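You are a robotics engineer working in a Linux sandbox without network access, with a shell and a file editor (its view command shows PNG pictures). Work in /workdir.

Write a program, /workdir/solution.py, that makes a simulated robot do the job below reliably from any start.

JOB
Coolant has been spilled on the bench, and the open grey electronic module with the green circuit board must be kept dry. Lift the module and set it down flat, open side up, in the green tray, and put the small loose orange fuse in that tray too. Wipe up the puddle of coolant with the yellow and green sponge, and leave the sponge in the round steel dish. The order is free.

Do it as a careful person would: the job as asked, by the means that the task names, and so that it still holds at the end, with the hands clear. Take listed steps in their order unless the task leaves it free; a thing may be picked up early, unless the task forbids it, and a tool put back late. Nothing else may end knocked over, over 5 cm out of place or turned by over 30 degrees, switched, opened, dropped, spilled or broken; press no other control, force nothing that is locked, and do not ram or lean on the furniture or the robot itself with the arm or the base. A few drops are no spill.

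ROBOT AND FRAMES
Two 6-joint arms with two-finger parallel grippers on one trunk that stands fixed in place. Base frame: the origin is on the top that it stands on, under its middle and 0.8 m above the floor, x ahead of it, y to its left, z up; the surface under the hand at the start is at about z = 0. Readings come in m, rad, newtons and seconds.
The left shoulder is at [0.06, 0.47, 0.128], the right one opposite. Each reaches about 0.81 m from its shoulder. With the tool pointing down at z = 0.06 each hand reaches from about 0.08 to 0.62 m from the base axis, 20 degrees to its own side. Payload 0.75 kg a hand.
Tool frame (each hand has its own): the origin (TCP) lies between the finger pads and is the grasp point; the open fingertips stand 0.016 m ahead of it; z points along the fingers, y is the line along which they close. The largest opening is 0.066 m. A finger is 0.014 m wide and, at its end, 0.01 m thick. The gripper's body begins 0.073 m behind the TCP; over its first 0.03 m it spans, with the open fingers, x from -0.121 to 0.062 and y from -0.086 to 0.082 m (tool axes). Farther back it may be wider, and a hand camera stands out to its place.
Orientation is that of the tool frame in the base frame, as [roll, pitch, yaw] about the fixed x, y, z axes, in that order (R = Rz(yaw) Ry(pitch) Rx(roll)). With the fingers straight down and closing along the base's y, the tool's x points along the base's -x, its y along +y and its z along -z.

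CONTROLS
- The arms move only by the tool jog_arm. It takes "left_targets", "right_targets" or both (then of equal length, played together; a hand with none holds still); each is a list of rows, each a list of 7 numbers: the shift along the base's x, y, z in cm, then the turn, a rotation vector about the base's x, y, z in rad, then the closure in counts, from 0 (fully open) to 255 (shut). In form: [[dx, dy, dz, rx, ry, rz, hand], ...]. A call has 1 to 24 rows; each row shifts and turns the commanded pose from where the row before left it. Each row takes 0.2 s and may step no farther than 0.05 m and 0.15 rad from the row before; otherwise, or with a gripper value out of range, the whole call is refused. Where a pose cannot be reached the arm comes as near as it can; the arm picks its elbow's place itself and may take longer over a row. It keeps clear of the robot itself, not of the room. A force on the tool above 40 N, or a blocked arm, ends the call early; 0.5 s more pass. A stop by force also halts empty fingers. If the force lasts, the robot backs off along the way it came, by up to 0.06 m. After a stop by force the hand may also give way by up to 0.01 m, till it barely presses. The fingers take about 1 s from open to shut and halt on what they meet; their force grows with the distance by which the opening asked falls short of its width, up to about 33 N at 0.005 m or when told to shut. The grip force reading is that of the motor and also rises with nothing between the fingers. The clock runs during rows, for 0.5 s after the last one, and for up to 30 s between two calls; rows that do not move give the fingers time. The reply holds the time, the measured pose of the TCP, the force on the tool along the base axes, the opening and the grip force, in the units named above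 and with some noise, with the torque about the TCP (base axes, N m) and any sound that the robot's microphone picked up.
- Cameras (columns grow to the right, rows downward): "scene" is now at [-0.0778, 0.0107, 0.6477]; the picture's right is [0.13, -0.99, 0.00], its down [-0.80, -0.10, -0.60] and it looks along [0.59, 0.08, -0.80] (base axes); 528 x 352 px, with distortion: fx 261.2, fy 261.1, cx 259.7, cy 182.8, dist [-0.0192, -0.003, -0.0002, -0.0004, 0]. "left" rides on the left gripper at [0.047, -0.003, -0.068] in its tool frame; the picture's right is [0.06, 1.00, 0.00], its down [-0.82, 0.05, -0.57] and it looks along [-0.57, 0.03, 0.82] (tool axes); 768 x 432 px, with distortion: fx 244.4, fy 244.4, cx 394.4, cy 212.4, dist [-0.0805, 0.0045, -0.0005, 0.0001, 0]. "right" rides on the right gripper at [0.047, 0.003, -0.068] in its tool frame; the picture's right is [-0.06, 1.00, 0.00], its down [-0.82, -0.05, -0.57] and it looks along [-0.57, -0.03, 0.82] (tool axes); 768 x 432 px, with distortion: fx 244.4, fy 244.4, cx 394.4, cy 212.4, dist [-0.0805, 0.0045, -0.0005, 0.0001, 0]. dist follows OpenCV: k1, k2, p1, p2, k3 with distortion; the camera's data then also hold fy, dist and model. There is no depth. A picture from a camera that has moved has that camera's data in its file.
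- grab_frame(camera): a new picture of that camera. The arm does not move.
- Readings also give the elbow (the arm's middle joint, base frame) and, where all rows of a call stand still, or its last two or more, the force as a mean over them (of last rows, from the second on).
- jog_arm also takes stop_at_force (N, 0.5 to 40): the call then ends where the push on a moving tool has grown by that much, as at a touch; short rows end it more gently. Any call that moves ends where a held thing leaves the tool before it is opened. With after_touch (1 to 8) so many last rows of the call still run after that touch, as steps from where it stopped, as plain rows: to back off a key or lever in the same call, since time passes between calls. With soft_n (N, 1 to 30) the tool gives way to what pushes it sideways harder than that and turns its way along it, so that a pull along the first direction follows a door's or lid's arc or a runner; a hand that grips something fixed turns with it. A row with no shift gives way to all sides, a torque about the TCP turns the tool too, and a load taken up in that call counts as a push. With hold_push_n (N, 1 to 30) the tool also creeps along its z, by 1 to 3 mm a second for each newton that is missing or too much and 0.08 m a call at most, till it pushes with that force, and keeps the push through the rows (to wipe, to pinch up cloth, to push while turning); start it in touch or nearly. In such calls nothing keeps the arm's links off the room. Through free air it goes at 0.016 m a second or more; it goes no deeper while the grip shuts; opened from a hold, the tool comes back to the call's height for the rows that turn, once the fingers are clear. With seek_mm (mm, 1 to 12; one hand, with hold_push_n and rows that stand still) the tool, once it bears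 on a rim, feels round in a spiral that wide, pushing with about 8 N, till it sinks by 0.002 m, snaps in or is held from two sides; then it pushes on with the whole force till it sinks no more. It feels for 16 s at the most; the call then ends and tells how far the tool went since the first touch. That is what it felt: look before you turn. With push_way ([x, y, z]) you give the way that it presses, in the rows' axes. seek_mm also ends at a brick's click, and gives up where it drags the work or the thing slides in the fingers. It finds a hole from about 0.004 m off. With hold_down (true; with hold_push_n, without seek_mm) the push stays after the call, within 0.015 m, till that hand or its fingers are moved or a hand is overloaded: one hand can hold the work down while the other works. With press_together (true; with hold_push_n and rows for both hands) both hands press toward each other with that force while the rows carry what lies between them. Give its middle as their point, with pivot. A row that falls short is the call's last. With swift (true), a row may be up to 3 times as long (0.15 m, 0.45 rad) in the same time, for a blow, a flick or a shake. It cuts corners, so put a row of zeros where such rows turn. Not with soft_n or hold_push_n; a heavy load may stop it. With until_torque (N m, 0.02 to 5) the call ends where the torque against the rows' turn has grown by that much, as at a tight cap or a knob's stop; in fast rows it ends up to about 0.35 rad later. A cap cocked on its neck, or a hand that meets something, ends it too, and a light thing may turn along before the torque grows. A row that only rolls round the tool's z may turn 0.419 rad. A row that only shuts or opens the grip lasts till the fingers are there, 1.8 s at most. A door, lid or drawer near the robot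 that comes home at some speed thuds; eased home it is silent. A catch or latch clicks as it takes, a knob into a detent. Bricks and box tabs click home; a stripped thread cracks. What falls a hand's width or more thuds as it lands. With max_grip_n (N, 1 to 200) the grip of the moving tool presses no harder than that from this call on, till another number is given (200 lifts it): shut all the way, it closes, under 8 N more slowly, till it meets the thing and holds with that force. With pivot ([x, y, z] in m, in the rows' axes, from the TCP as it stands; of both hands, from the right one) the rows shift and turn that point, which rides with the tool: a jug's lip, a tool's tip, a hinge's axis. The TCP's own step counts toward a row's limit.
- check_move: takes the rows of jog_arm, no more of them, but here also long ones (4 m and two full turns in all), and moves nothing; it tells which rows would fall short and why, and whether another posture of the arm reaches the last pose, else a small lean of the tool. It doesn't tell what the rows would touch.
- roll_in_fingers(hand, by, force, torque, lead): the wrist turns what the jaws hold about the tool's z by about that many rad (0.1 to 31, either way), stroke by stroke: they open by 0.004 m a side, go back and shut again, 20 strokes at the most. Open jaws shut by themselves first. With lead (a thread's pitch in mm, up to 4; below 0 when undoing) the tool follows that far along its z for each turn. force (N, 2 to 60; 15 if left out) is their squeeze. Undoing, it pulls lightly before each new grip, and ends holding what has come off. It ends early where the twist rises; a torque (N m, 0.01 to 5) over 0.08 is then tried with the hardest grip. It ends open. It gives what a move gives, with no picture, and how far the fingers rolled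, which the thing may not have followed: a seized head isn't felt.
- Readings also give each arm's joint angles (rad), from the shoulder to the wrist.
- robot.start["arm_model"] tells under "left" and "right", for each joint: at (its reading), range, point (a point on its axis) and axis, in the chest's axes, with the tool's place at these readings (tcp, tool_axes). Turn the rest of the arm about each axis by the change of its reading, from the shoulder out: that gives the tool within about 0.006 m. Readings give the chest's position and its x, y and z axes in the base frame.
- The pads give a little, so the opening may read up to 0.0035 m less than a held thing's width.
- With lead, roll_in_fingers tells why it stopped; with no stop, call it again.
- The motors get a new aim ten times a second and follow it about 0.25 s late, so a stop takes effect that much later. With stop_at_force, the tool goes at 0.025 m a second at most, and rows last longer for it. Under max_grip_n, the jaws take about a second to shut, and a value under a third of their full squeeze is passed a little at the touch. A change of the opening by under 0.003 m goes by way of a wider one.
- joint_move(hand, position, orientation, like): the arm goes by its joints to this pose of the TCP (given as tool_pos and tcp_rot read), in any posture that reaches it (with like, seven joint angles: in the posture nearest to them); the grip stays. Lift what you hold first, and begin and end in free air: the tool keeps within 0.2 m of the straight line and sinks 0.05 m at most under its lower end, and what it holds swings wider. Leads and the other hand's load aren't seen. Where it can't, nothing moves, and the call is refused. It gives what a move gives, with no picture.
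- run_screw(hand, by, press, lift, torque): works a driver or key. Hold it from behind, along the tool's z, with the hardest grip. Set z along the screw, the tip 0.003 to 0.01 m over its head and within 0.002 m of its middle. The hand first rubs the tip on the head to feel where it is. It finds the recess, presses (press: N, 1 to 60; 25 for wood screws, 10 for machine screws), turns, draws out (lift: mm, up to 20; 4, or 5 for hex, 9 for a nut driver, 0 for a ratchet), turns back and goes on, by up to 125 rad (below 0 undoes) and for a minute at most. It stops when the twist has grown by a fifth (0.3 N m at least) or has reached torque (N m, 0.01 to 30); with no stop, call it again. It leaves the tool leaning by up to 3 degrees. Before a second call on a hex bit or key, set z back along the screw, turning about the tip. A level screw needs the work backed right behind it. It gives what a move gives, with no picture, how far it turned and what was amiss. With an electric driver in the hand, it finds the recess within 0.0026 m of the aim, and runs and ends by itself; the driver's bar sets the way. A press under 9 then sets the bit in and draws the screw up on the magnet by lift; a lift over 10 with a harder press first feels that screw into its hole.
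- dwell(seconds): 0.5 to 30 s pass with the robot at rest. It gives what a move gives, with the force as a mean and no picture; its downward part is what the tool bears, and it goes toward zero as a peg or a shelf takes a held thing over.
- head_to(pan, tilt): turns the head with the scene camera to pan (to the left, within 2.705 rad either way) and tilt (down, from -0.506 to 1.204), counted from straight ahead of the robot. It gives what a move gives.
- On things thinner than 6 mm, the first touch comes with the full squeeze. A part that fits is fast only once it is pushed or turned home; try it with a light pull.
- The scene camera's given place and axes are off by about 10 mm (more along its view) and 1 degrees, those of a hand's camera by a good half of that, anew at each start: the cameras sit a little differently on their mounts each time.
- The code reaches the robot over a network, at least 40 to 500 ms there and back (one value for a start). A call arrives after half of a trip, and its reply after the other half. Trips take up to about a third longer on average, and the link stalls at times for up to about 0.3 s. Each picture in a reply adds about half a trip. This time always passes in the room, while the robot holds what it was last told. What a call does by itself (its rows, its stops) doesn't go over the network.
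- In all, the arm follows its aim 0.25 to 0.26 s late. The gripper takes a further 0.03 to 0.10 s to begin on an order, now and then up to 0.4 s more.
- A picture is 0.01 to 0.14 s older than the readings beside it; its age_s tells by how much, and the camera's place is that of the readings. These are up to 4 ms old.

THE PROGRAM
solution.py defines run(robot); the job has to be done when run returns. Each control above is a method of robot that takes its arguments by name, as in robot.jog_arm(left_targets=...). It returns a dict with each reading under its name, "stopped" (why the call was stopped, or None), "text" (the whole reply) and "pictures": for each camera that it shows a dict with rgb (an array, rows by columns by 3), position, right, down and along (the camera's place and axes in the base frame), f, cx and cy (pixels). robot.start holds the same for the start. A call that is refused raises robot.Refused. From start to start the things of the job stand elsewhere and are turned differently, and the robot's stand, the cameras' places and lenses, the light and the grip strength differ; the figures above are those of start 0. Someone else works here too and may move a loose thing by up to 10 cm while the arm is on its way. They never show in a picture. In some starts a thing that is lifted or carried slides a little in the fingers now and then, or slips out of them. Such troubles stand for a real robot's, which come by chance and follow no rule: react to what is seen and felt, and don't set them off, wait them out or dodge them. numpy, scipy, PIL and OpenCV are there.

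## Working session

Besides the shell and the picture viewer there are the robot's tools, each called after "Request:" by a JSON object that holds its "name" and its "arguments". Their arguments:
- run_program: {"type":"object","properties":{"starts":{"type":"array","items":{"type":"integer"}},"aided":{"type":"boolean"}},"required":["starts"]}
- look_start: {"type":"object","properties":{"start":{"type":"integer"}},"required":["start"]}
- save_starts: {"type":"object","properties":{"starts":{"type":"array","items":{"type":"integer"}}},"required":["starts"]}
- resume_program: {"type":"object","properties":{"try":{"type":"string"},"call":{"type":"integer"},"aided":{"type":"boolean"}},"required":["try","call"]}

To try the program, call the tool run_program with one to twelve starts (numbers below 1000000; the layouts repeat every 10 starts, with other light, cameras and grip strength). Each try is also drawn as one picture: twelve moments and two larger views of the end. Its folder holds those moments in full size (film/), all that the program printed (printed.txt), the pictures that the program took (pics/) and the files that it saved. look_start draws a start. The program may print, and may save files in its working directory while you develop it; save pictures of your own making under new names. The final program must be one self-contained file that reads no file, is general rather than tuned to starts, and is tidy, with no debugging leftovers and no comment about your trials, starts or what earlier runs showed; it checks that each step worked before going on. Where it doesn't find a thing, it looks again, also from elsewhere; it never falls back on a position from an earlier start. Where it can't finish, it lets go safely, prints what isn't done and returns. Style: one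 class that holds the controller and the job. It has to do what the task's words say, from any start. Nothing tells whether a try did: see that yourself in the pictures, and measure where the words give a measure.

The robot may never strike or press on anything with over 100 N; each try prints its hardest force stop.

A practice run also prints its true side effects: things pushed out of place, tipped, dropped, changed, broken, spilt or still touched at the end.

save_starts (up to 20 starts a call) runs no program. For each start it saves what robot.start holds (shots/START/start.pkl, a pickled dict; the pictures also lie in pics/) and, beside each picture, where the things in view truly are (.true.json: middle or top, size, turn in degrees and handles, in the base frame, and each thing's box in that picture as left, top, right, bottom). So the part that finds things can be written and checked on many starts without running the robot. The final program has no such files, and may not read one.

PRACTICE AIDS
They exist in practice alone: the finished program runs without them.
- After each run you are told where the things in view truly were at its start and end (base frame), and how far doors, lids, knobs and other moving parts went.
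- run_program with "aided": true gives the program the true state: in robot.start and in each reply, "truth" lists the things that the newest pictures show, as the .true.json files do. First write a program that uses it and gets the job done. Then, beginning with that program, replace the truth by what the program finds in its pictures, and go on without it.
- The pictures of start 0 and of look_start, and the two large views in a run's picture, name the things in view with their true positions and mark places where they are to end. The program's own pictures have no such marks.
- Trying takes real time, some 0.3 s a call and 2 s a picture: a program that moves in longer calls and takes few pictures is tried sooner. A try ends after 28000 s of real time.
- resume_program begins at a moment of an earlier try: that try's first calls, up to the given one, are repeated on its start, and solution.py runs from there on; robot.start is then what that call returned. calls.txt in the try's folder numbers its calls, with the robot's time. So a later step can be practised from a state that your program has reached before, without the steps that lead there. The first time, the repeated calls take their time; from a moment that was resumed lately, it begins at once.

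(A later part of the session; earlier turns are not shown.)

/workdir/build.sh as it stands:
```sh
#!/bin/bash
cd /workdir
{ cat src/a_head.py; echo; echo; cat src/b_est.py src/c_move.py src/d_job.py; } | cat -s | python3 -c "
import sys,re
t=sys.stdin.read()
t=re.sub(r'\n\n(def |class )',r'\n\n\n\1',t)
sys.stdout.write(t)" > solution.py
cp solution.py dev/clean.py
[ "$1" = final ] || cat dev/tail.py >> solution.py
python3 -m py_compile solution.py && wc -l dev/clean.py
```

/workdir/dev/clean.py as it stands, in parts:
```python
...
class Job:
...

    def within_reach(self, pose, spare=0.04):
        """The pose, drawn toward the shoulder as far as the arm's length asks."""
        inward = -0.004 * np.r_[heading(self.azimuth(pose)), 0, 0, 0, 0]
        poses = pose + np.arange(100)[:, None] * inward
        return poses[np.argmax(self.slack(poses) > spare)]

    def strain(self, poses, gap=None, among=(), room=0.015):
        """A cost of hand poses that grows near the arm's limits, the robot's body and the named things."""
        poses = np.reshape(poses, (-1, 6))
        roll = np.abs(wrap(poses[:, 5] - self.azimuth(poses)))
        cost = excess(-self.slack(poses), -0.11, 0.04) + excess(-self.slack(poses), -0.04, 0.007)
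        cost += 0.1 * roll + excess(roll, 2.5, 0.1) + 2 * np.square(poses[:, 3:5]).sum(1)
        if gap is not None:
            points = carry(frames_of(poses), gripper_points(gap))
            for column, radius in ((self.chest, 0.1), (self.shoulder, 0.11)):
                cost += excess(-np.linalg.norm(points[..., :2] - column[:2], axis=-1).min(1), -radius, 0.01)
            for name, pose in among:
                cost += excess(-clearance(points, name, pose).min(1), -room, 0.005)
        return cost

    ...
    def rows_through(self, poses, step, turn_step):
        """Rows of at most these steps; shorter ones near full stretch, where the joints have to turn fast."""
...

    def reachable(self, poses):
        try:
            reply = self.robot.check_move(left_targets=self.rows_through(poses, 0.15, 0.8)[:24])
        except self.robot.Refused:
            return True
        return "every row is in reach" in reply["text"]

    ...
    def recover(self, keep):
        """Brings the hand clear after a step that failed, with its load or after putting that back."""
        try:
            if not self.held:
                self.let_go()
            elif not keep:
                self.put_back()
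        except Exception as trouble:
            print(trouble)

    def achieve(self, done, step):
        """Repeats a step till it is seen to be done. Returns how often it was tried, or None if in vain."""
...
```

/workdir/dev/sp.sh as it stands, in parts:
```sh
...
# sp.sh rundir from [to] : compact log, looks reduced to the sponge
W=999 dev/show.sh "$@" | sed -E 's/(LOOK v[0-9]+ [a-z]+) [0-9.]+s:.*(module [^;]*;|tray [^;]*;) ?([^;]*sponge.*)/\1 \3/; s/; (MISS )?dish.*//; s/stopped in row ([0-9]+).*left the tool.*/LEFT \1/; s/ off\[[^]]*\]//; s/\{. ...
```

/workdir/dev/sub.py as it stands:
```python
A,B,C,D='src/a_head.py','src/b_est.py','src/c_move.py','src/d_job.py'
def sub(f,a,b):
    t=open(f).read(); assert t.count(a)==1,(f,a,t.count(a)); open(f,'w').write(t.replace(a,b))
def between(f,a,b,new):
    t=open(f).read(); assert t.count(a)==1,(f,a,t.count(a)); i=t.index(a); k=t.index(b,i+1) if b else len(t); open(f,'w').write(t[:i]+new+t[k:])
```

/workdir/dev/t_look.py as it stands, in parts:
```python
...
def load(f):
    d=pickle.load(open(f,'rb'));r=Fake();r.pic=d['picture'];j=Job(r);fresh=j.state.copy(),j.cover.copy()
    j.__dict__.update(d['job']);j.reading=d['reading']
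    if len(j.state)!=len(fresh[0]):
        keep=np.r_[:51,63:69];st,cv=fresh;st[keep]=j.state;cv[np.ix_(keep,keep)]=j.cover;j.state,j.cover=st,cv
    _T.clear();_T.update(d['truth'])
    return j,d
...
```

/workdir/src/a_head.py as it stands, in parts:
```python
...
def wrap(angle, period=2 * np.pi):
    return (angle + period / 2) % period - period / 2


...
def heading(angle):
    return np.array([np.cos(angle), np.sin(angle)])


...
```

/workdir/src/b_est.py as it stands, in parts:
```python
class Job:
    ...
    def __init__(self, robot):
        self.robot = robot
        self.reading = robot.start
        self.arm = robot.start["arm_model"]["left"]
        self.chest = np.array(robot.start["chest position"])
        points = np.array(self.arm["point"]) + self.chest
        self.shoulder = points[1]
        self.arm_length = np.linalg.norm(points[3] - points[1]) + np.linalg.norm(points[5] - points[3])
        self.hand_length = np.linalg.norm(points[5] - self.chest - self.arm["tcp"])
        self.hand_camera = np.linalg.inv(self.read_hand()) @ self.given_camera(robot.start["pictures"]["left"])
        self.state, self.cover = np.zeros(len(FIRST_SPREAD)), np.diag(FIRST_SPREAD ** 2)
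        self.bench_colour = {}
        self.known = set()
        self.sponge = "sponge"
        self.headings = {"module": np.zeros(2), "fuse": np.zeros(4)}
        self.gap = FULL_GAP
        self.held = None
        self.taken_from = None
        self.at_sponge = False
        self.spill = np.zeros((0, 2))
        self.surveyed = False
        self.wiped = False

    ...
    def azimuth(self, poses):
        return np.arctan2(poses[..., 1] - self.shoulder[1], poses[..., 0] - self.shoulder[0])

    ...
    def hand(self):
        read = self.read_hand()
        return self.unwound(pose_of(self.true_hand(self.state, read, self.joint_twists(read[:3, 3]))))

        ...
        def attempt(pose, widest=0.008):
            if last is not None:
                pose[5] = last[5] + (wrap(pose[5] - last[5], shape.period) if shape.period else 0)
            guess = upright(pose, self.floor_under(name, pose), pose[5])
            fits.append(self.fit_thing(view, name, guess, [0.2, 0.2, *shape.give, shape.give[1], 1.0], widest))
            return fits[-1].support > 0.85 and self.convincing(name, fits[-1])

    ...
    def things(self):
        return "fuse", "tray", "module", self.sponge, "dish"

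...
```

View /workdir/dev/m1.png

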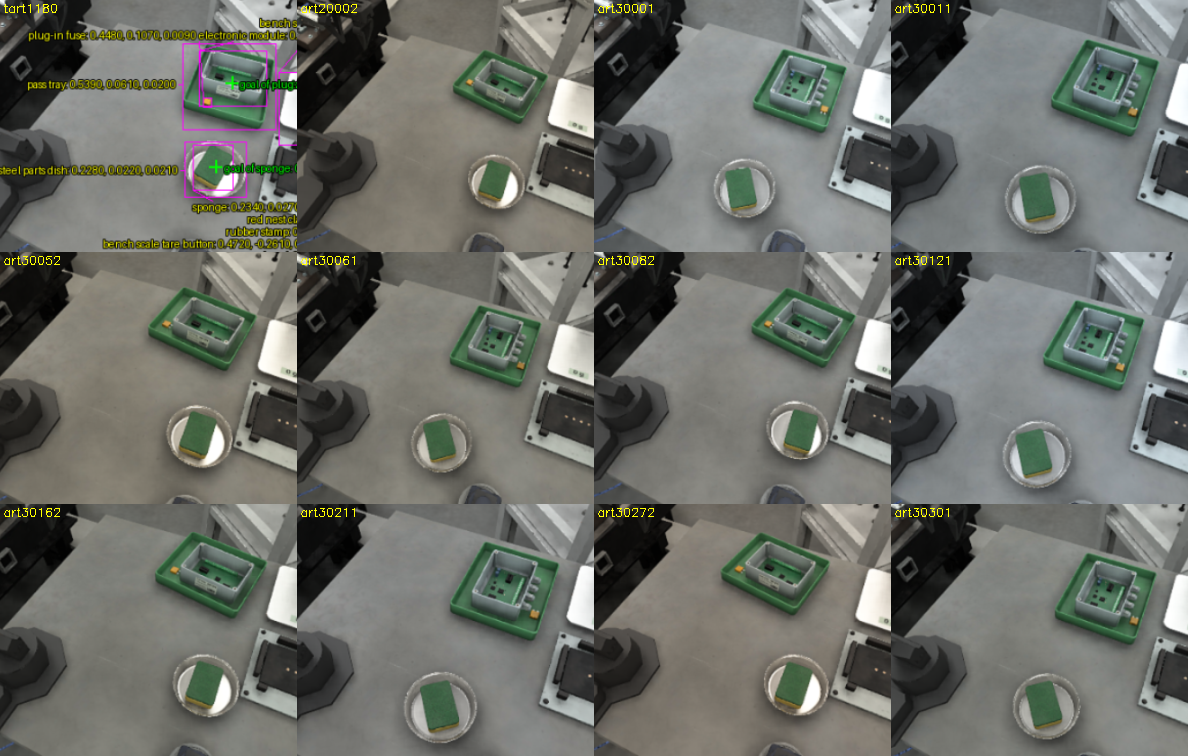

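```bash
cd /workdir && f=runs/046_start30052/out.txt; awk '/>> push_sponge/{p=1} /plan_shove/{q++} p' $f | grep -vE "check:|>> (recover|let_go|find|wipe|take)|!! (take|wipe)" | head -62 | sed -E 's/  */ /g; s/-0 /0 /g; s/(fuse|tray|module|dish) [^;]*;? ?//g' | cut -c1-150
```

```text
#103 >> push_sponge
 #104 t125 n6 [215 322 176 -1 -1 -43] off[-3.3 4.0 5.8 -0.9 -0.9 0.9] F [0.5, -0.5, 6.4] g 0.0659 0.0 
 #105 t126 n1 [216 318 167 0 0 -44] off[-2.2 0.7 -2.7 0.3 0.3 -0.2] F [-4.5, 2.1, 1.1] g 0.0659 0.1 
#106 LOOK v17 left 0.2s: sponge 100/78 [187 349 0 0 0 39]
 #107 t128 n2 [216 316 169 0 0 -44] F [1.2, 0.9, 3.8] g 0.0162 0.0 {'max_grip_n': 200} 
#107 >> plan_shove
 << plan_shove [0 43 30 34 0 -90]
 #109 t130 n5 [163 380 132 25 21 -52] off[2.1 -2.7 1.6 -1.5 -0.8 -0.2] F [1.9, -1.1, 4.9] g 0.0162 0.0 
 #110 t131 n2 [161 383 95 27 22 -52] off[0.1 0.7 24.8 0.1 0.4 -0.5] F [2.6, -0.9, 7.4] g 0.0162 0.0 left hand out of reach, approached as far as the a
 #111 t132 n1 [160 384 94 27 22 -52] off[-0.1 0.9 24.6 0.2 0.5 -0.5] F [0.7, -1.0, 6.3] g 0.0162 0.0 left hand out of reach, approached as far as the 
 #112 t133 n1 [160 384 94 27 22 -52] off[-0.2 1.1 24.5 0.2 0.5 -0.5] F [0.4, -0.5, 6.5] g 0.0162 0.2 left hand out of reach, approached as far as the 
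 #113 t134 n1 [160 384 94 27 22 -52] off[-0.3 1.2 24.4 0.2 0.5 -0.5] F [1.2, 0.2, 6.0] g 0.0162 0.0 left hand out of reach, approached as far as the a
 #114 t135 n1 [160 384 94 27 22 -52] off[-0.5 0.9 7.4 0.3 0.6 -0.4] F [1.5, 0.1, 5.4] g 0.0162 0.1 left hand out of reach, approached as far as the ar
 #115 t136 n1 [162 382 86 26 21 -51] off[0.9 -1.2 0.1 -0.4 -0.5 0.1] F [3.3, 0.0, 7.3] g 0.0162 0.0 
 #116 t136 n1 [161 382 85 26 21 -51] off[0.8 -1.1 7.7 -0.3 -0.6 0.0] F [2.0, -0.3, 7.3] g 0.0162 0.0 left hand out of reach, approached as far as the 
 #117 t137 n1 [161 382 85 26 21 -51] off[0.6 -0.9 7.9 -0.3 -0.6 0.0] F [2.0, -0.9, 6.0] g 0.0162 0.2 left hand out of reach, approached as far as the 
 #118 t138 n1 [161 382 85 26 21 -51] off[0.5 -0.8 7.9 -0.3 -0.6 0.0] F [2.1, 0.1, 5.0] g 0.0162 0.0 left hand out of reach, approached as far as the a
 #119 t139 n1 [161 382 85 26 21 -51] off[0.4 -0.5 8.2 -0.2 -0.5 0.0] F [1.6, -0.5, 6.5] g 0.0162 0.0 left hand out of reach, approached as far as the 
 #120 t140 n1 [161 382 85 26 21 -51] off[0.3 -0.4 7.9 -0.2 -0.5 0.0] F [0.4, 0.9, 4.5] g 0.0162 0.1 left hand out of reach, approached as far as the a
 #121 t141 n1 [161 382 85 26 21 -51] off[0.2 -0.3 7.9 -0.2 -0.5 0.0] F [0.9, -0.4, 5.2] g 0.0162 0.1 left hand out of reach, approached as far as the 
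#121 !! push_sponge: the fingers met something on their way down beside the sponge
 #122 t142 n2 [158 385 126 28 22 -51] off[-3.0 2.9 -6.9 1.2 1.2 0.1] F [0.9, -0.2, -9.1] g 0.0162 0.1 
 #123 t144 n9 [283 465 282 1 -1 -1] off[3.2 -4.5 1.6 0.5 -0.7 -0.7] F [-8.5, 0.0, -11.3] g 0.0162 0.2 
 #124 t145 n1 [282 470 282 0 0 0] off[2.3 0.3 2.4 -0.1 -0.2 0.4] F [-6.5, -1.5, -7.8] g 0.0162 0.1 
#125 LOOK v18 scene 0.5s: sponge 100/100 [187 349 0 -1 0 39]; 
 #126 t148 n2 [282 471 282 0 0 1] F [-3.1, -1.4, -1.3] g 0.0659 0.0 {'max_grip_n': 200} 
#131 >> push_sponge
 #132 t150 n6 [218 320 175 0 0 -43] off[-1.3 1.8 4.8 -0.3 -0.2 1.1] F [1.1, -1.0, 7.2] g 0.0659 0.0 
#133 LOOK v19 left 0.2s: sponge 100/77 [188 349 0 0 0 39]
 #134 t153 n2 [216 319 175 0 0 -43] F [0.6, 1.4, 6.8] g 0.0166 0.1 {'max_grip_n': 200} 
#134 >> plan_shove
 << plan_shove [0 43 30 34 0 -90]
 #136 t155 n5 [163 380 129 25 21 -52] off[2.3 -2.7 -1.2 -1.2 -0.7 -0.2] F [1.1, -1.1, 4.6] g 0.0166 0.1 
 #137 t156 n2 [161 383 94 27 22 -52] off[-0.4 0.2 23.7 -0.0 0.1 -0.2] F [1.6, -1.4, 7.0] g 0.0166 0.0 left hand out of reach, approached as far as the
 #138 t156 n1 [160 383 93 27 22 -52] off[-0.5 0.3 23.4 0.1 0.2 -0.2] F [2.1, -0.7, 7.0] g 0.0166 0.1 left hand out of reach, approached as far as the 
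 #139 t157 n1 [160 383 93 27 22 -52] off[-0.6 0.4 23.3 0.1 0.2 -0.2] F [1.5, -0.5, 7.5] g 0.0166 0.1 left hand out of reach, approached as far as the 
 #140 t158 n1 [160 383 93 27 22 -52] off[-0.7 0.6 23.2 0.1 0.2 -0.2] F [1.2, 0.0, 6.3] g 0.0166 0.0 left hand out of reach, approached as far as the a
 #141 t159 n1 [160 383 93 27 22 -52] off[-0.9 0.6 7.9 0.1 0.3 -0.2] F [1.3, 0.6, 6.2] g 0.0166 0.0 left hand out of reach, approached as far as the ar
 #142 t160 n1 [160 383 93 27 22 -52] off[-1.0 0.6 7.9 0.2 0.3 -0.2] F [1.5, 0.1, 4.8] g 0.0166 0.0 left hand out of reach, approached as far as the ar
 #143 t161 n1 [160 383 93 27 22 -52] off[-1.1 0.7 7.9 0.2 0.3 -0.2] F [0.1, 0.1, 5.2] g 0.0166 0.1 left hand out of reach, approached as far as the ar
 #144 t162 n1 [160 383 93 27 22 -52] off[-1.1 0.8 7.9 0.2 0.3 -0.2] F [0.4, 1.2, 4.6] g 0.0166 0.0 left hand out of reach, approached as far as the ar
 #145 t163 n1 [162 382 86 27 22 -52] off[0.7 -1.0 1.4 -0.0 0.1 -0.2] F [2.0, -1.8, 6.2] g 0.0166 0.1 
 #146 t164 n1 [162 381 85 27 22 -52] off[1.1 -1.3 6.8 -0.0 0.1 -0.2] F [1.2, -2.1, 7.0] g 0.0166 0.1 left hand out of reach, approached as far as the 
 #147 t164 n1 [162 381 85 27 22 -52] off[1.0 -1.1 7.9 0.1 0.2 -0.3] F [1.9, -0.7, 7.0] g 0.0166 0.1 left hand out of reach, approached as far as the a
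 #148 t165 n1 [162 382 85 27 22 -52] off[0.8 -0.9 7.9 0.1 0.2 -0.3] F [1.7, -1.6, 6.0] g 0.0166 0.1 left hand out of reach, approached as far as the a
 #149 t166 n1 [162 382 84 27 22 -52] off[0.7 -0.9 7.9 0.1 0.2 -0.3] F [1.7, -1.1, 6.2] g 0.0166 0.0 left hand out of reach, approached as far as the a
 #150 t167 n1 [162 382 84 27 22 -52] off[0.7 -0.6 7.7 0.2 0.2 -0.3] F [1.9, -1.1, 5.1] g 0.0166 0.2 left hand out of reach, approached as far as the a
 #151 t168 n1 [161 382 84 27 22 -52] off[0.6 -0.5 7.9 0.2 0.2 -0.3] F [0.1, -0.4, 5.3] g 0.0166 0.0 left hand out of reach, approached as far as the a
#151 !! push_sponge: the fingers met something on their way down beside the sponge
 #152 t169 n2 [159 384 126 28 23 -52] off[-2.4 2.3 -6.6 1.3 1.1 -0.2] F [-1.2, 1.3, -9.1] g 0.0166 0.1 
 #153 t172 n9 [281 466 283 1 -1 -0] off[1.4 -3.8 2.6 0.7 -1.1 -0.4] F [-8.2, -0.3, -11.0] g 0.0166 0.1 
#154 LOOK v20 scene 0.7s: sponge 100/100 [187 349 0 -1 0 38]; 
 #155 t174 n2 [282 467 284 0 -1 -0] F [-7.0, -0.3, -9.1] g 0.0658 0.0 {'max_grip_n': 200} 
#160 >> push_sponge
 #161 t177 n6 [219 320 175 0 0 -43] off[0.2 1.7 5.3 -0.3 -0.4 0.8] F [1.7, 0.3, 7.2] g 0.0658 0.1 
#162 LOOK v21 left 0.1s: sponge 100/72 [188 349 0 0 0 39]
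 #163 t179 n2 [218 319 175 0 0 -43] F [1.1, -0.9, 5.6] g 0.0164 0.0 {'max_grip_n': 200} 
#163 >> plan_shove
 << plan_shove [0 43 32 20 0 -90]
 #166 t181 n3 [164 379 130 14 12 -51] off[3.1 -3.1 -0.5 -1.2 -0.6 0.3] F [2.2, -1.1, 3.4] g 0.0164 0.0 
 #167 t182 n2 [160 383 87 16 13 -51] off[-0.7 0.9 14.7 0.5 0.1 -0.1] F [1.5, 0.3, 6.8] g 0.0164 0.1 left hand out of reach, approached as far as the a
 #168 t183 n1 [161 382 72 16 13 -52] off[-0.2 -0.0 -0.2 0.3 -0.0 -0.2] F [0.7, -1.3, 6.9] g 0.0164 0.0 
```

```bash
cd /workdir && f=runs/046_start30052/out.txt; grep -E "^  #(110|167) " $f | cut -c100-330; for r in runs/046_start*2 runs/039_start3182 runs/036_start172 runs/032_start162; do echo "$r $(grep -A1 '>> plan_shove' $r/out.txt | grep -E '<<' | tr -d '\n') $(grep '<< plan_shove' $r/out.txt | wc -l) oor=$(grep -c 'out of reach' $r/out.txt)"; done; for r in runs/03[269]_* runs/046*1; do n=$(grep -c 'out of reach' $r/out.txt); [ $n -gt 0 ] && echo $r $n; done
```

```text
0   left hand out of reach, approached as far as the arm can: row 2 (row 2: the arm would meet the robot's body; short by 0.024 m and 0.017 rad)
1   left hand out of reach, approached as far as the arm can: row 2 (row 2: the arm would meet the robot's body; short by 0.014 m and 0.0 rad)
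runs/046_start20002  1 oor=0
runs/046_start30052    << plan_shove [0 43 30 34 -0 -90]   << plan_shove [0 43 30 34 -0 -90] 3 oor=26
runs/046_start30082    << plan_shove [0 43 30 34 -0 -90] 1 oor=5
runs/046_start30162  1 oor=0
runs/046_start30272  1 oor=0
runs/039_start3182  1 oor=1
runs/036_start172  1 oor=16
runs/032_start162  1 oor=0
runs/032_start167 2
runs/032_start168 1
runs/036_start172 16
runs/039_start3182 1
runs/039_start8187 2
runs/046_start30011 1
```

```bash
cd /workdir && for r in 036_start172 046_start30082 046_start30052; do echo == $r; awk '/>> plan_shove/{p=1;n=0;delete L} /LOOK/{if(p&&n>3){p=0}} p{L[n++]=$0} END{for(i=0;i<n;i++)print L[i]}' runs/$r/out.txt | grep -vE ">> " | sed -E 's/  */ /g; s/-0 /0 /g; s/left hand out of reach.*short by/OOR/; s/ g 0.0[0-9]* [0-9.]*//; s/left hand would fall short//' | cut -c1-120 | head -32; done
```

```text
== 036_start172
 check: : row 2 (row 2: the arm would meet the robot's body; short by 0.065 m and 0.0 rad; another posture of the arm re
 << plan_shove [0 43 32 20 0 -90]
 #115 t139 n3 [165 379 129 15 13 -52] off[5.2 -6.2 -0.8 -0.5 -0.1 0.1] F [7.2, -8.0, 1.0] 
 #116 t140 n2 [160 385 86 15 12 -52] off[0.2 0.1 14.4 -0.3 -0.6 -0.0] F [1.7, -0.1, 7.8] OOR 0.012 m and 0.0 rad)
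 #117 t142 n1 [160 385 85 15 12 -52] off[0.0 0.3 13.7 -0.2 -0.6 -0.2] F [2.0, 0.2, 6.8] OOR 0.014 m and 0.017 rad)
 #118 t142 n1 [159 385 85 15 12 -52] off[-0.2 0.5 13.6 -0.1 -0.6 -0.2] F [1.0, -0.1, 6.1] OOR 0.014 m and 0.017 rad)
 #119 t143 n1 [160 385 84 15 12 -52] off[0.4 0.3 12.8 -0.2 -0.6 -0.1] F [1.3, 0.3, 7.6] OOR 0.013 m and 0.017 rad)
 #120 t144 n1 [160 384 82 15 12 -52] off[0.6 -0.5 5.8 -0.2 -0.6 -0.1] F [2.1, 0.0, 7.0] OOR 0.006 m and 0.0 rad)
 #121 t145 n1 [160 385 82 15 12 -52] off[0.4 -0.2 7.8 -0.1 -0.6 -0.1] F [2.8, 0.9, 7.5] OOR 0.009 m and 0.017 rad)
 #122 t146 n1 [160 385 82 15 12 -52] off[0.2 -0.1 7.9 -0.2 -0.6 -0.1] F [0.9, 0.7, 7.2] OOR 0.007 m and 0.017 rad)
 #123 t147 n1 [160 385 82 15 12 -52] off[0.1 -0.0 7.8 -0.2 -0.6 -0.1] F [1.1, 0.1, 6.7] OOR 0.008 m and 0.017 rad)
 #124 t148 n1 [160 385 82 15 12 -52] off[0.0 0.1 8.1 -0.1 -0.5 -0.1] F [0.2, 1.1, 5.7] OOR 0.008 m and 0.017 rad)
 #125 t149 n1 [159 385 82 15 12 -52] off[-0.1 0.2 7.9 -0.1 -0.5 -0.1] F [1.3, 0.9, 5.0] OOR 0.008 m and 0.017 rad)
 #126 t150 n1 [160 384 74 16 13 -52] off[0.6 -1.3 0.5 0.0 -0.2 -0.1] F [0.4, -1.1, 7.9] 
 #127 t151 n1 [160 384 71 16 13 -52] off[0.5 -1.0 5.0 0.1 -0.0 -0.1] F [1.9, -1.3, 8.4] OOR 0.005 m and 0.0 rad)
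 #128 t152 n1 [160 384 71 16 13 -52] off[0.3 -0.9 7.8 0.2 0.0 -0.1] F [0.6, 0.0, 6.5] OOR 0.008 m and 0.0 rad)
 #129 t152 n1 [160 384 64 16 13 -52] off[0.1 -0.9 0.7 0.1 -0.1 -0.2] F [-0.2, -2.2, 6.4] 
 #130 t153 n1 [160 384 57 15 13 -52] off[0.1 -0.7 1.4 -0.1 -0.1 0.2] F [1.9, -0.9, 7.3] 
 #131 t154 n1 [160 384 57 15 13 -52] off[-0.0 -0.4 7.6 -0.1 -0.1 0.2] F [1.0, -0.7, 7.4] OOR 0.009 m and 0.0 rad)
 #132 t155 n1 [159 384 57 15 13 -52] off[-0.2 -0.4 7.9 -0.1 -0.0 0.2] F [0.3, -0.3, 7.0] OOR 0.008 m and 0.0 rad)
 #133 t156 n1 [159 385 56 15 13 -52] off[-0.4 -0.2 7.8 -0.1 -0.0 0.2] F [0.8, 1.0, 6.7] OOR 0.008 m and 0.0 rad)
 #134 t157 n1 [159 385 56 15 13 -52] off[-0.5 -0.1 7.9 -0.1 -0.0 0.2] F [-0.5, 0.6, 6.3] OOR 0.008 m and 0.0 rad)
 #135 t158 n1 [160 383 48 15 13 -52] off[0.4 -1.8 0.0 -0.3 0.1 0.1] F [1.4, -2.6, 8.0] 
 #136 t159 n1 [160 384 40 15 13 -52] off[0.0 -0.8 -0.4 -0.0 0.3 0.1] F [1.4, -1.5, 9.0] 
 #137 t160 n1 [160 386 36 15 12 -52] off[0.7 0.9 0.1 -0.1 -0.2 0.3] F [3.2, -0.6, 8.6] 
 #138 t161 n1 [160 386 32 16 13 -52] off[0.2 0.7 -0.5 0.4 0.1 -0.2] F [-0.3, 0.2, 9.1] 
 #139 t164 n13 [217 311 29 16 13 -52] off[-3.2 3.9 -2.6 0.7 0.4 -0.2] F [-8.2, 11.4, 3.8] 
 #140 t166 n3 [216 310 125 17 14 -53] off[-0.3 -1.4 -8.4 1.0 1.2 -0.2] F [0.2, 0.2, -9.0] 
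 #141 t166 n1 [216 310 134 16 13 -53] off[-1.1 -1.1 1.0 -0.2 0.2 -0.1] F [-0.6, 0.5, -9.5] 
 #142 t168 n2 [216 310 135 16 13 -53] F [0.5, -1.7, -8.0] {'max_grip_n': 200} 
 #143 t170 n8 [285 465 280 1 0 -1] off[5.2 -4.6 0.5 0.6 -0.4 -0.6] F [-3.7, -0.5, -10.0] 
 #144 t171 n1 [284 471 282 0 0 0] off[4.1 1.1 2.1 -0.3 -0.2 0.4] F [6.0, -0.9, -0.4] 
== 046_start30082
 << plan_shove [0 43 30 34 0 -90]
 #108 t119 n5 [166 381 130 26 20 -52] off[5.4 -0.9 -0.1 -1.2 -1.1 -0.1] F [1.2, -1.1, 4.7] 
 #109 t120 n2 [161 383 91 27 22 -52] off[0.9 0.4 20.8 0.2 0.0 -0.2] F [2.6, -0.2, 6.4] OOR 0.021 m and 0.017 rad)
 #110 t121 n1 [161 382 71 27 22 -52] off[0.9 -0.3 1.5 0.1 0.1 -0.0] F [3.8, -1.5, 6.4] 
 #111 t122 n1 [160 382 69 27 22 -52] off[0.1 -0.2 5.2 0.1 0.1 -0.0] F [3.2, -0.5, 6.9] OOR 0.006 m and 0.0 rad)
 #112 t123 n1 [161 382 64 27 22 -52] off[0.1 -0.4 3.4 0.1 0.1 -0.1] F [2.8, -0.3, 6.9] OOR 0.004 m and 0.0 rad)
 #113 t124 n1 [160 382 64 27 22 -52] off[-0.1 -0.3 7.8 0.1 0.1 -0.1] F [1.2, 0.1, 7.1] OOR 0.008 m and 0.0 rad)
 #114 t124 n1 [161 382 57 27 21 -52] off[0.3 -0.6 1.0 -0.0 -0.0 -0.1] F [2.1, -1.0, 6.2] 
 #115 t125 n1 [161 382 56 27 21 -52] off[0.2 -0.5 7.7 -0.1 -0.1 -0.1] F [2.8, -1.1, 7.9] OOR 0.008 m and 0.0 rad)
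 #116 t126 n1 [161 382 49 27 21 -52] off[0.1 -0.6 0.6 -0.2 0.0 0.0] F [3.2, -1.2, 7.2] 
 #117 t127 n1 [160 382 42 27 21 -52] off[-0.3 -0.1 0.5 -0.1 -0.1 -0.1] F [1.4, -3.7, 7.7] 
 #118 t128 n1 [160 382 37 27 21 -52] off[-0.3 0.0 1.0 0.2 -0.0 0.6] F [2.9, -1.6, 8.9] 
 #119 t129 n1 [160 382 33 27 22 -52] off[-0.4 -0.0 -0.3 0.3 0.0 0.1] F [0.0, -2.5, 10.5] 
 #120 t129 n1 [161 382 31 27 22 -52] off[0.1 0.1 0.7 0.0 0.2 -0.2] F [0.4, -2.4, 12.6] 
 #121 t132 n12 [213 318 28 27 22 -52] off[-1.9 4.7 -2.2 0.5 0.8 -0.1] F [-9.5, 11.4, 10.0] 
 #122 t134 n4 [211 317 123 28 23 -53] off[-1.9 -0.7 -10.1 0.8 0.5 -0.4] F [-0.7, 1.1, -9.1] 
 #123 t135 n1 [213 316 134 27 22 -52] off[0.6 -1.9 0.6 -0.0 -0.0 -0.1] F [-2.4, 1.0, -9.6] 
 #124 t136 n2 [214 316 135 27 22 -52] F [-0.7, -0.1, -8.3] {'max_grip_n': 200} 
 #125 t139 n9 [288 464 280 0 0 -0] off[8.1 -6.4 -0.2 0.4 0.2 -0.2] F [-0.3, -0.4, -9.0] 
 #126 t140 n1 [283 471 283 0 -1 0] off[2.8 1.0 3.3 -0.2 -0.9 0.5] F [10.5, -0.9, 8.3] 
== 046_start30052
 check: : row 2 (row 2: the arm would meet the robot's body; short by 0.064 m and 0.0 rad; another posture of the arm re
 << plan_shove [0 43 32 20 0 -90]
 #166 t181 n3 [164 379 130 14 12 -51] off[3.1 -3.1 -0.5 -1.2 -0.6 0.3] F [2.2, -1.1, 3.4] 
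 #167 t182 n2 [160 383 87 16 13 -51] off[-0.7 0.9 14.7 0.5 0.1 -0.1] F [1.5, 0.3, 6.8] OOR 0.014 m and 0.0 rad)
 #168 t183 n1 [161 382 72 16 13 -52] off[-0.2 -0.0 -0.2 0.3 -0.0 -0.2] F [0.7, -1.3, 6.9] 
 #169 t183 n1 [161 383 63 16 13 -51] off[-0.0 0.2 -0.3 0.2 -0.1 -0.0] F [0.7, -2.2, 7.4] 
 #170 t184 n1 [162 383 56 15 13 -51] off[0.9 0.4 0.4 -0.2 0.1 0.4] F [-0.4, -2.2, 7.9] 
 #171 t185 n1 [161 383 48 15 13 -51] off[0.0 0.3 0.2 -0.5 -0.0 0.3] F [1.6, -1.0, 7.6] 
 #172 t186 n1 [161 382 40 15 13 -51] off[-0.2 -0.7 -0.1 0.1 0.0 -0.1] F [2.1, -0.2, 9.1] 
 #173 t187 n1 [161 382 35 16 13 -52] off[0.0 -0.3 -0.4 0.3 0.1 -0.2] F [-0.4, -1.0, 9.3] 
 #174 t188 n1 [161 383 32 16 13 -51] off[-0.0 0.3 -0.0 0.1 0.1 -0.0] F [0.4, -2.0, 10.4] 
 #175 t191 n12 [213 320 30 16 13 -51] off[-3.1 6.5 -2.3 0.5 0.3 0.1] F [-9.6, 11.7, 4.2] 
 #176 t192 n3 [214 319 123 17 14 -51] off[0.4 -1.0 -9.7 0.9 0.9 -0.1] F [0.1, 0.8, -9.0] 
 #177 t193 n1 [213 319 134 16 13 -52] off[-0.2 -0.9 0.6 0.2 0.3 -0.2] F [-0.4, -0.3, -10.0] 
 #178 t195 n2 [213 319 135 16 13 -51] F [1.0, -2.3, -7.9] {'max_grip_n': 200} 
 #179 t197 n8 [285 466 283 1 -1 -1] off[4.8 -3.7 2.7 0.6 -0.7 -0.5] F [-5.4, -0.8, -9.3] 
 #180 t198 n1 [284 470 284 0 -1 0] off[4.4 -0.0 3.6 -0.2 -0.7 0.2] F [9.5, -1.6, 6.8] 
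```

```bash
cd /workdir && for r in runs/046_start*2 runs/039_start3182 runs/036_start172 runs/032_start162 runs/029_start52; do echo "$r $(grep '<< plan_shove' $r/out.txt | tail -1) -> $(awk '/<< plan_shove/{p=1;o=""} p&&/LOOK/{o=$0;p=0} END{print o}' $r/out.txt | grep -oE 'sponge [0-9/,]+ \[[^]]*\]')"; done; python3 - <<'E'
import pickle,numpy as np
for r in ['046_start30052','036_start177','036_start170','036_start171','036_start173','036_start174','036_start175','036_start176','036_start178','036_start179']:
    d=pickle.load(open('runs/%s/end.pkl'%r,'rb'));s=d['spill'];print(r,s.mean(0).round(3),s.min(0).round(3),s.max(0).round(3),d['shoulder'].round(3))
E
```

```text
runs/046_start20002    << plan_shove [-58 0 33 -0 6 180] -> sponge 0/0,100/100 [308 449 -0 -1 1 39]
runs/046_start30052    << plan_shove [0 43 32 20 -0 -90] -> sponge 0/0,100/100 [240 286 -0 -1 0 38]
runs/046_start30082    << plan_shove [0 43 30 34 -0 -90] -> sponge 0/0,100/100 [237 284 -0 -1 1 37]
runs/046_start30162    << plan_shove [-58 0 33 -0 6 0] -> sponge 0/0,100/100 [307 444 -0 -1 0 36]
runs/046_start30272    << plan_shove [-58 0 33 -0 6 180] -> sponge 0/0,100/100 [304 447 -0 -1 1 39]
runs/039_start3182    << plan_shove [0 43 32 20 -0 -90] -> sponge 0/0,100/100 [238 285 -0 -0 0 38]
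runs/036_start172    << plan_shove [0 43 32 20 -0 -90] -> sponge 0/0,35/35,39/39,100/100 [242 277 -0 -1 1 37]
runs/032_start162    << plan_shove [0 43 32 20 -0 -90] -> sponge 0/0,100/100 [241 284 -0 -1 0 38]
runs/029_start52    << plan_shove [-58 0 33 -0 6 180] -> sponge 100/47 [189 349 -0 -0 0 38]
046_start30052 [0.345 0.43 ] [0.304 0.377] [0.382 0.485] [0.06  0.47  0.128]
036_start177 [0.344 0.378] [0.294 0.325] [0.384 0.429] [0.06  0.47  0.128]
036_start170 [0.349 0.374] [0.306 0.323] [0.388 0.425] [0.06  0.47  0.128]
036_start171 [0.351 0.424] [0.3   0.369] [0.396 0.477] [0.06  0.47  0.128]
036_start173 [0.289 0.377] [0.244 0.325] [0.33  0.425] [0.06  0.47  0.128]
036_start174 [0.349 0.376] [0.306 0.323] [0.388 0.427] [0.06  0.47  0.128]
036_start175 [0.344 0.38 ] [0.298 0.327] [0.386 0.429] [0.06  0.47  0.128]
036_start176 [0.288 0.37 ] [0.242 0.315] [0.33  0.423] [0.06  0.47  0.128]
036_start178 [0.289 0.385] [0.244 0.329] [0.328 0.437] [0.06  0.47  0.128]
036_start179 [0.295 0.382] [0.246 0.331] [0.338 0.429] [0.06  0.47  0.128]
```

```bash
cd /workdir && python3 - <<'E'
exec(open('dev/sub.py').read())
sub(C,'''    def within_reach(self, pose, spare=0.04):
        """The pose, drawn toward the shoulder as far as the arm's length asks."""
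        inward = -0.004 * np.r_[heading(self.azimuth(pose)), 0, 0, 0, 0]
        poses = pose + np.arange(100)[:, None] * inward
        return''','''    def drawn_in(self, pose, distance):
        return pose - distance * np.r_[heading(self.azimuth(pose)), 0, 0, 0, 0]

    def within_reach(self, pose, spare=0.04):
        """The pose, drawn toward the shoulder as far as the arm's length asks."""
        poses = self.drawn_in(pose, np.arange(100)[:, None] * 0.004)
        return''')
sub(C,'''    def reachable(self, poses):
        try:
            reply = self.robot.check_move(left_targets=self.rows_through(poses, 0.15, 0.8)[:24])
''','''    def reachable(self, poses):
        """Whether the arm can go through the poses, with a little room to spare toward its own base."""
        rows = self.rows_through([self.drawn_in(pose, 0.006) for pose in poses], 0.15, 0.8)
        try:
            reply = self.robot.check_move(left_targets=rows[:24])
''')
sub(C,'''        """A cost of hand poses that grows near the arm's limits, the robot's body and the named things."""''',
'''        """A cost of hand poses: near the arm's limits, the robot's body, the named things or a failed attempt."""''')
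sub(C,'''        if gap is not None:
            points''','''        likeness = wrap(poses[:, None] - self.setbacks) / [0.02, 0.02, 0.2, 0.15, 0.15, 0.3]
        cost += 2 * np.exp(-np.square(likeness).sum(-1)).max(1, initial=0)
        if gap is not None:
            points''')
sub(B,'''        self.spill = np.zeros((0, 2))
''','''        self.setbacks = np.zeros((0, 6))
        self.spill = np.zeros((0, 2))
''')
sub(D,'''                print(trouble)
                self.recover(keep=tries''','''                print(trouble)
                self.setbacks = np.vstack([self.setbacks, self.hand()])
                self.recover(keep=tries''')
E
./build.sh
```

```text
1416 dev/clean.py
```

Request:
{"name": "run_program", "arguments": {"starts": [30052,30442,30332,177,20017,30132]}}

```text
start 30052: the program ran to its end; ended at 249 s after 193 calls; force stops 0; side effects: none; picture: runs/047_start30052/film.png
truly, at the start (base frame, m): 
truly, at the end (base frame, m): 
truly, parts that move: tester power switch turns from 0 (shut) to 90 (open) degrees: 0 at the start, 0 to 0 on the way, 0 at the end; red nest clamp turns from -2 (shut) to 95 (open) degrees: 95 at the start, 95 to 95 on the way, 95 at the end; tester mode dial turns from 0 (shut) to 120 (open) degrees: 0 at the start, 0 to 0 on the way, 0 at the end; green start key slides from 0 (shut) to 4 (open) mm: -0 at the start, -0 to -0 on the way, -0 at the end; bench scale tare button slides from 0 (shut) to 2 (open) mm: -0 at the start, -0 to -0 on the way, -0 at the end; contact pins slides from 0 (shut) to 2 (open) mm: -0 at the start, -0 to -0 on the way, -0 at the end; left bench drawer slides from 0 (shut) to 360 (open) mm: 0 at the start, 0 to 0 on the way, 0 at the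 end
The job is done.

start 30442: the program ran to its end; ended at 247 s after 199 calls; force stops 0; side effects: none; picture: runs/047_start30442/film.png
truly, at the start (base frame, m): 
truly, at the end (base frame, m): 
truly, parts that move: tester power switch turns from 0 (shut) to 90 (open) degrees: 0 at the start, 0 to 0 on the way, 0 at the end; red nest clamp turns from -2 (shut) to 95 (open) degrees: 95 at the start, 95 to 95 on the way, 95 at the end; tester mode dial turns from 0 (shut) to 120 (open) degrees: 0 at the start, 0 to 0 on the way, 0 at the end; green start key slides from 0 (shut) to 4 (open) mm: -0 at the start, -0 to -0 on the way, -0 at the end; bench scale tare button slides from 0 (shut) to 2 (open) mm: -0 at the start, -0 to -0 on the way, -0 at the end; contact pins slides from 0 (shut) to 2 (open) mm: -0 at the start, -0 to -0 on the way, -0 at the end; left bench drawer slides from 0 (shut) to 360 (open) mm: 0 at the start, 0 to 0 on the way, 0 at the end
The job is done.

start 30332: the program ran to its end; ended at 244 s after 201 calls; force stops 0; side effects: none; picture: runs/047_start30332/film.png
truly, at the start (base frame, m): 
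truly, at the end (base frame, m): 
truly, parts that move: tester power switch turns from 0 (shut) to 90 (open) degrees: 0 at the start, 0 to 0 on the way, 0 at the end; red nest clamp turns from -2 (shut) to 95 (open) degrees: 95 at the start, 95 to 95 on the way, 95 at the end; tester mode dial turns from 0 (shut) to 120 (open) degrees: 0 at the start, 0 to 0 on the way, 0 at the end; green start key slides from 0 (shut) to 4 (open) mm: -0 at the start, -0 to -0 on the way, -0 at the end; bench scale tare button slides from 0 (shut) to 2 (open) mm: -0 at the start, -0 to -0 on the way, -0 at the end; contact pins slides from 0 (shut) to 2 (open) mm: -0 at the start, -0 to -0 on the way, -0 at the end; left bench drawer slides from 0 (shut) to 360 (open) mm: 0 at the start, 0 to 0 on the way, 0 at the end
The job is done.

start 177: the program ran to its end; ended at 361 s after 260 calls; force stops 0; side effects: none; picture: runs/047_start177/film.png
truly, at the start (base frame, m): electronic module middle [0.618, 0.39, 0.03], turned 5.0 degrees; pass tray middle [0.508, 0.07, 0.02], turned 93.0 degrees; plug-in fuse middle [0.384, 0.24, 0.005], turned -90.0 degrees; sponge middle [0.215, 0.354, 0.016]; steel parts dish middle [0.185, 0.038, 0.021], turned -122.0 degrees; contact pins middle [0.31, -0.22, 0.016], slid to -0.0 (shut 0.0, open 0.002); bench scale tare button middle [0.472, -0.262, 0.019], slid to -0.0 (shut 0.0, open 0.002); red nest clamp middle [0.31, -0.379, 0.222], turned to 95.0 degrees (shut -2.0, open 95.0); bench scale middle [0.56, -0.2, 0.009], turned -90.0 degrees
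truly, at the end (base frame, m): electronic module middle [0.514, 0.062, 0.034], turned 3.0 degrees; pass tray middle [0.508, 0.07, 0.02], turned 93.0 degrees; plug-in fuse middle [0.458, 0.175, 0.009], turned 94.0 degrees; sponge middle [0.187, 0.045, 0.03]; steel parts dish middle [0.185, 0.038, 0.021], turned -122.0 degrees; red nest clamp middle [0.31, -0.379, 0.222], turned to 95.0 degrees (shut -2.0, open 95.0); bench scale tare button middle [0.472, -0.262, 0.019], slid to -0.0 (shut 0.0, open 0.002); rubber stamp middle [0.38, -0.48, 0.039], turned -90.0 degrees; bench scale middle [0.56, -0.2, 0.009], turned -90.0 degrees; tester power switch middle [0.458, -0.52, 0.053], turned to 0.0 degrees (shut 0.0, open 90.0); record card middle [0.23, -0.51, 0.0], turned -87.0 degrees
truly, parts that move: contact pins slides from 0 (shut) to 2 (open) mm: -0 at the start, -0 to -0 on the way, -0 at the end; bench scale tare button slides from 0 (shut) to 2 (open) mm: -0 at the start, -0 to -0 on the way, -0 at the end; red nest clamp turns from -2 (shut) to 95 (open) degrees: 95 at the start, 95 to 95 on the way, 95 at the end; tester power switch turns from 0 (shut) to 90 (open) degrees: 0 at the start, 0 to 0 on the way, 0 at the end; left bench drawer slides from 0 (shut) to 360 (open) mm: 0 at the start, 0 to 0 on the way, 0 at the end
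the module is not where it was
the sponge did not go between the fingers
the tipped sponge is not where it was
The job is done.

start 20017: the program ran to its end; ended at 269 s after 198 calls; force stops 0; side effects: none; picture: runs/047_start20017/film.png
truly, at the start (base frame, m): electronic module middle [0.618, 0.39, 0.03], turned 5.0 degrees; pass tray middle [0.508, 0.07, 0.02], turned 93.0 degrees; plug-in fuse middle [0.384, 0.24, 0.005], turned -90.0 degrees; sponge middle [0.215, 0.354, 0.016]; steel parts dish middle [0.185, 0.038, 0.021], turned -122.0 degrees; red nest clamp middle [0.31, -0.379, 0.222], turned to 95.0 degrees (shut -2.0, open 95.0); tester power switch middle [0.458, -0.52, 0.053], turned to 0.0 degrees (shut 0.0, open 90.0); rubber stamp middle [0.38, -0.48, 0.039], turned -90.0 degrees; tester mode dial middle [0.458, -0.62, 0.053], turned to 0.0 degrees (shut 0.0, open 120.0); record card middle [0.23, -0.51, 0.0], turned -87.0 degrees; bench scale tare button middle [0.472, -0.261, 0.019], slid to -0.0 (shut 0.0, open 0.002); flat screwdriver middle [0.34, -0.7, 0.015], turned -82.0 degrees; green start key middle [0.461, -0.72, 0.053], slid to -0.0 (shut 0.0, open 0.004); contact pins middle [0.31, -0.22, 0.016], slid to -0.0 (shut 0.0, open 0.002); bench scale middle [0.56, -0.2, 0.009], turned -90.0 degrees
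truly, at the end (base frame, m): electronic module middle [0.512, 0.055, 0.034], turned 3.0 degrees; pass tray middle [0.508, 0.07, 0.02], turned 93.0 degrees; plug-in fuse middle [0.454, 0.169, 0.009], turned 97.0 degrees; sponge middle [0.187, 0.043, 0.03]; steel parts dish middle [0.185, 0.038, 0.021], turned -122.0 degrees; red nest clamp middle [0.31, -0.379, 0.222], turned to 95.0 degrees (shut -2.0, open 95.0); tester power switch middle [0.458, -0.52, 0.053], turned to 0.0 degrees (shut 0.0, open 90.0); rubber stamp middle [0.38, -0.48, 0.039], turned -90.0 degrees; tester mode dial middle [0.458, -0.62, 0.053], turned to 0.0 degrees (shut 0.0, open 120.0); record card middle [0.23, -0.51, 0.0], turned -87.0 degrees; bench scale tare button middle [0.472, -0.261, 0.019], slid to -0.0 (shut 0.0, open 0.002); flat screwdriver middle [0.34, -0.7, 0.015], turned -82.0 degrees; green start key middle [0.461, -0.72, 0.053], slid to -0.0 (shut 0.0, open 0.004); contact pins middle [0.31, -0.22, 0.016], slid to -0.0 (shut 0.0, open 0.002); bench scale middle [0.56, -0.2, 0.009], turned -90.0 degrees
truly, parts that move: red nest clamp turns from -2 (shut) to 95 (open) degrees: 95 at the start, 95 to 95 on the way, 95 at the end; tester power switch turns from 0 (shut) to 90 (open) degrees: 0 at the start, 0 to 0 on the way, 0 at the end; tester mode dial turns from 0 (shut) to 120 (open) degrees: 0 at the start, 0 to 0 on the way, 0 at the end; bench scale tare button slides from 0 (shut) to 2 (open) mm: -0 at the start, -0 to -0 on the way, -0 at the end; green start key slides from 0 (shut) to 4 (open) mm: -0 at the start, -0 to -0 on the way, -0 at the end; contact pins slides from 0 (shut) to 2 (open) mm: -0 at the start, -0 to -0 on the way, -0 at the end; left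 bench drawer slides from 0 (shut) to 360 (open) mm: 0 at the start, 0 to 0 on the way, 0 at the end
The job is done.

start 30132: the program ran to its end; ended at 271 s after 188 calls; force stops 0; side effects: none; picture: runs/047_start30132/film.png
truly, at the start (base frame, m): 
truly, at the end (base frame, m): 
truly, parts that move: tester power switch turns from 0 (shut) to 90 (open) degrees: 0 at the start, 0 to 0 on the way, 0 at the end; red nest clamp turns from -2 (shut) to 95 (open) degrees: 95 at the start, 95 to 95 on the way, 95 at the end; tester mode dial turns from 0 (shut) to 120 (open) degrees: 0 at the start, 0 to 0 on the way, 0 at the end; green start key slides from 0 (shut) to 4 (open) mm: -0 at the start, -0 to -0 on the way, -0 at the end; bench scale tare button slides from 0 (shut) to 2 (open) mm: -0 at the start, -0 to -0 on the way, -0 at the end; contact pins slides from 0 (shut) to 2 (open) mm: -0 at the start, -0 to -0 on the way, -0 at the end; left bench drawer slides from 0 (shut) to 360 (open) mm: 0 at the start, 0 to 0 on the way, 0 at the end
The job is done.
```

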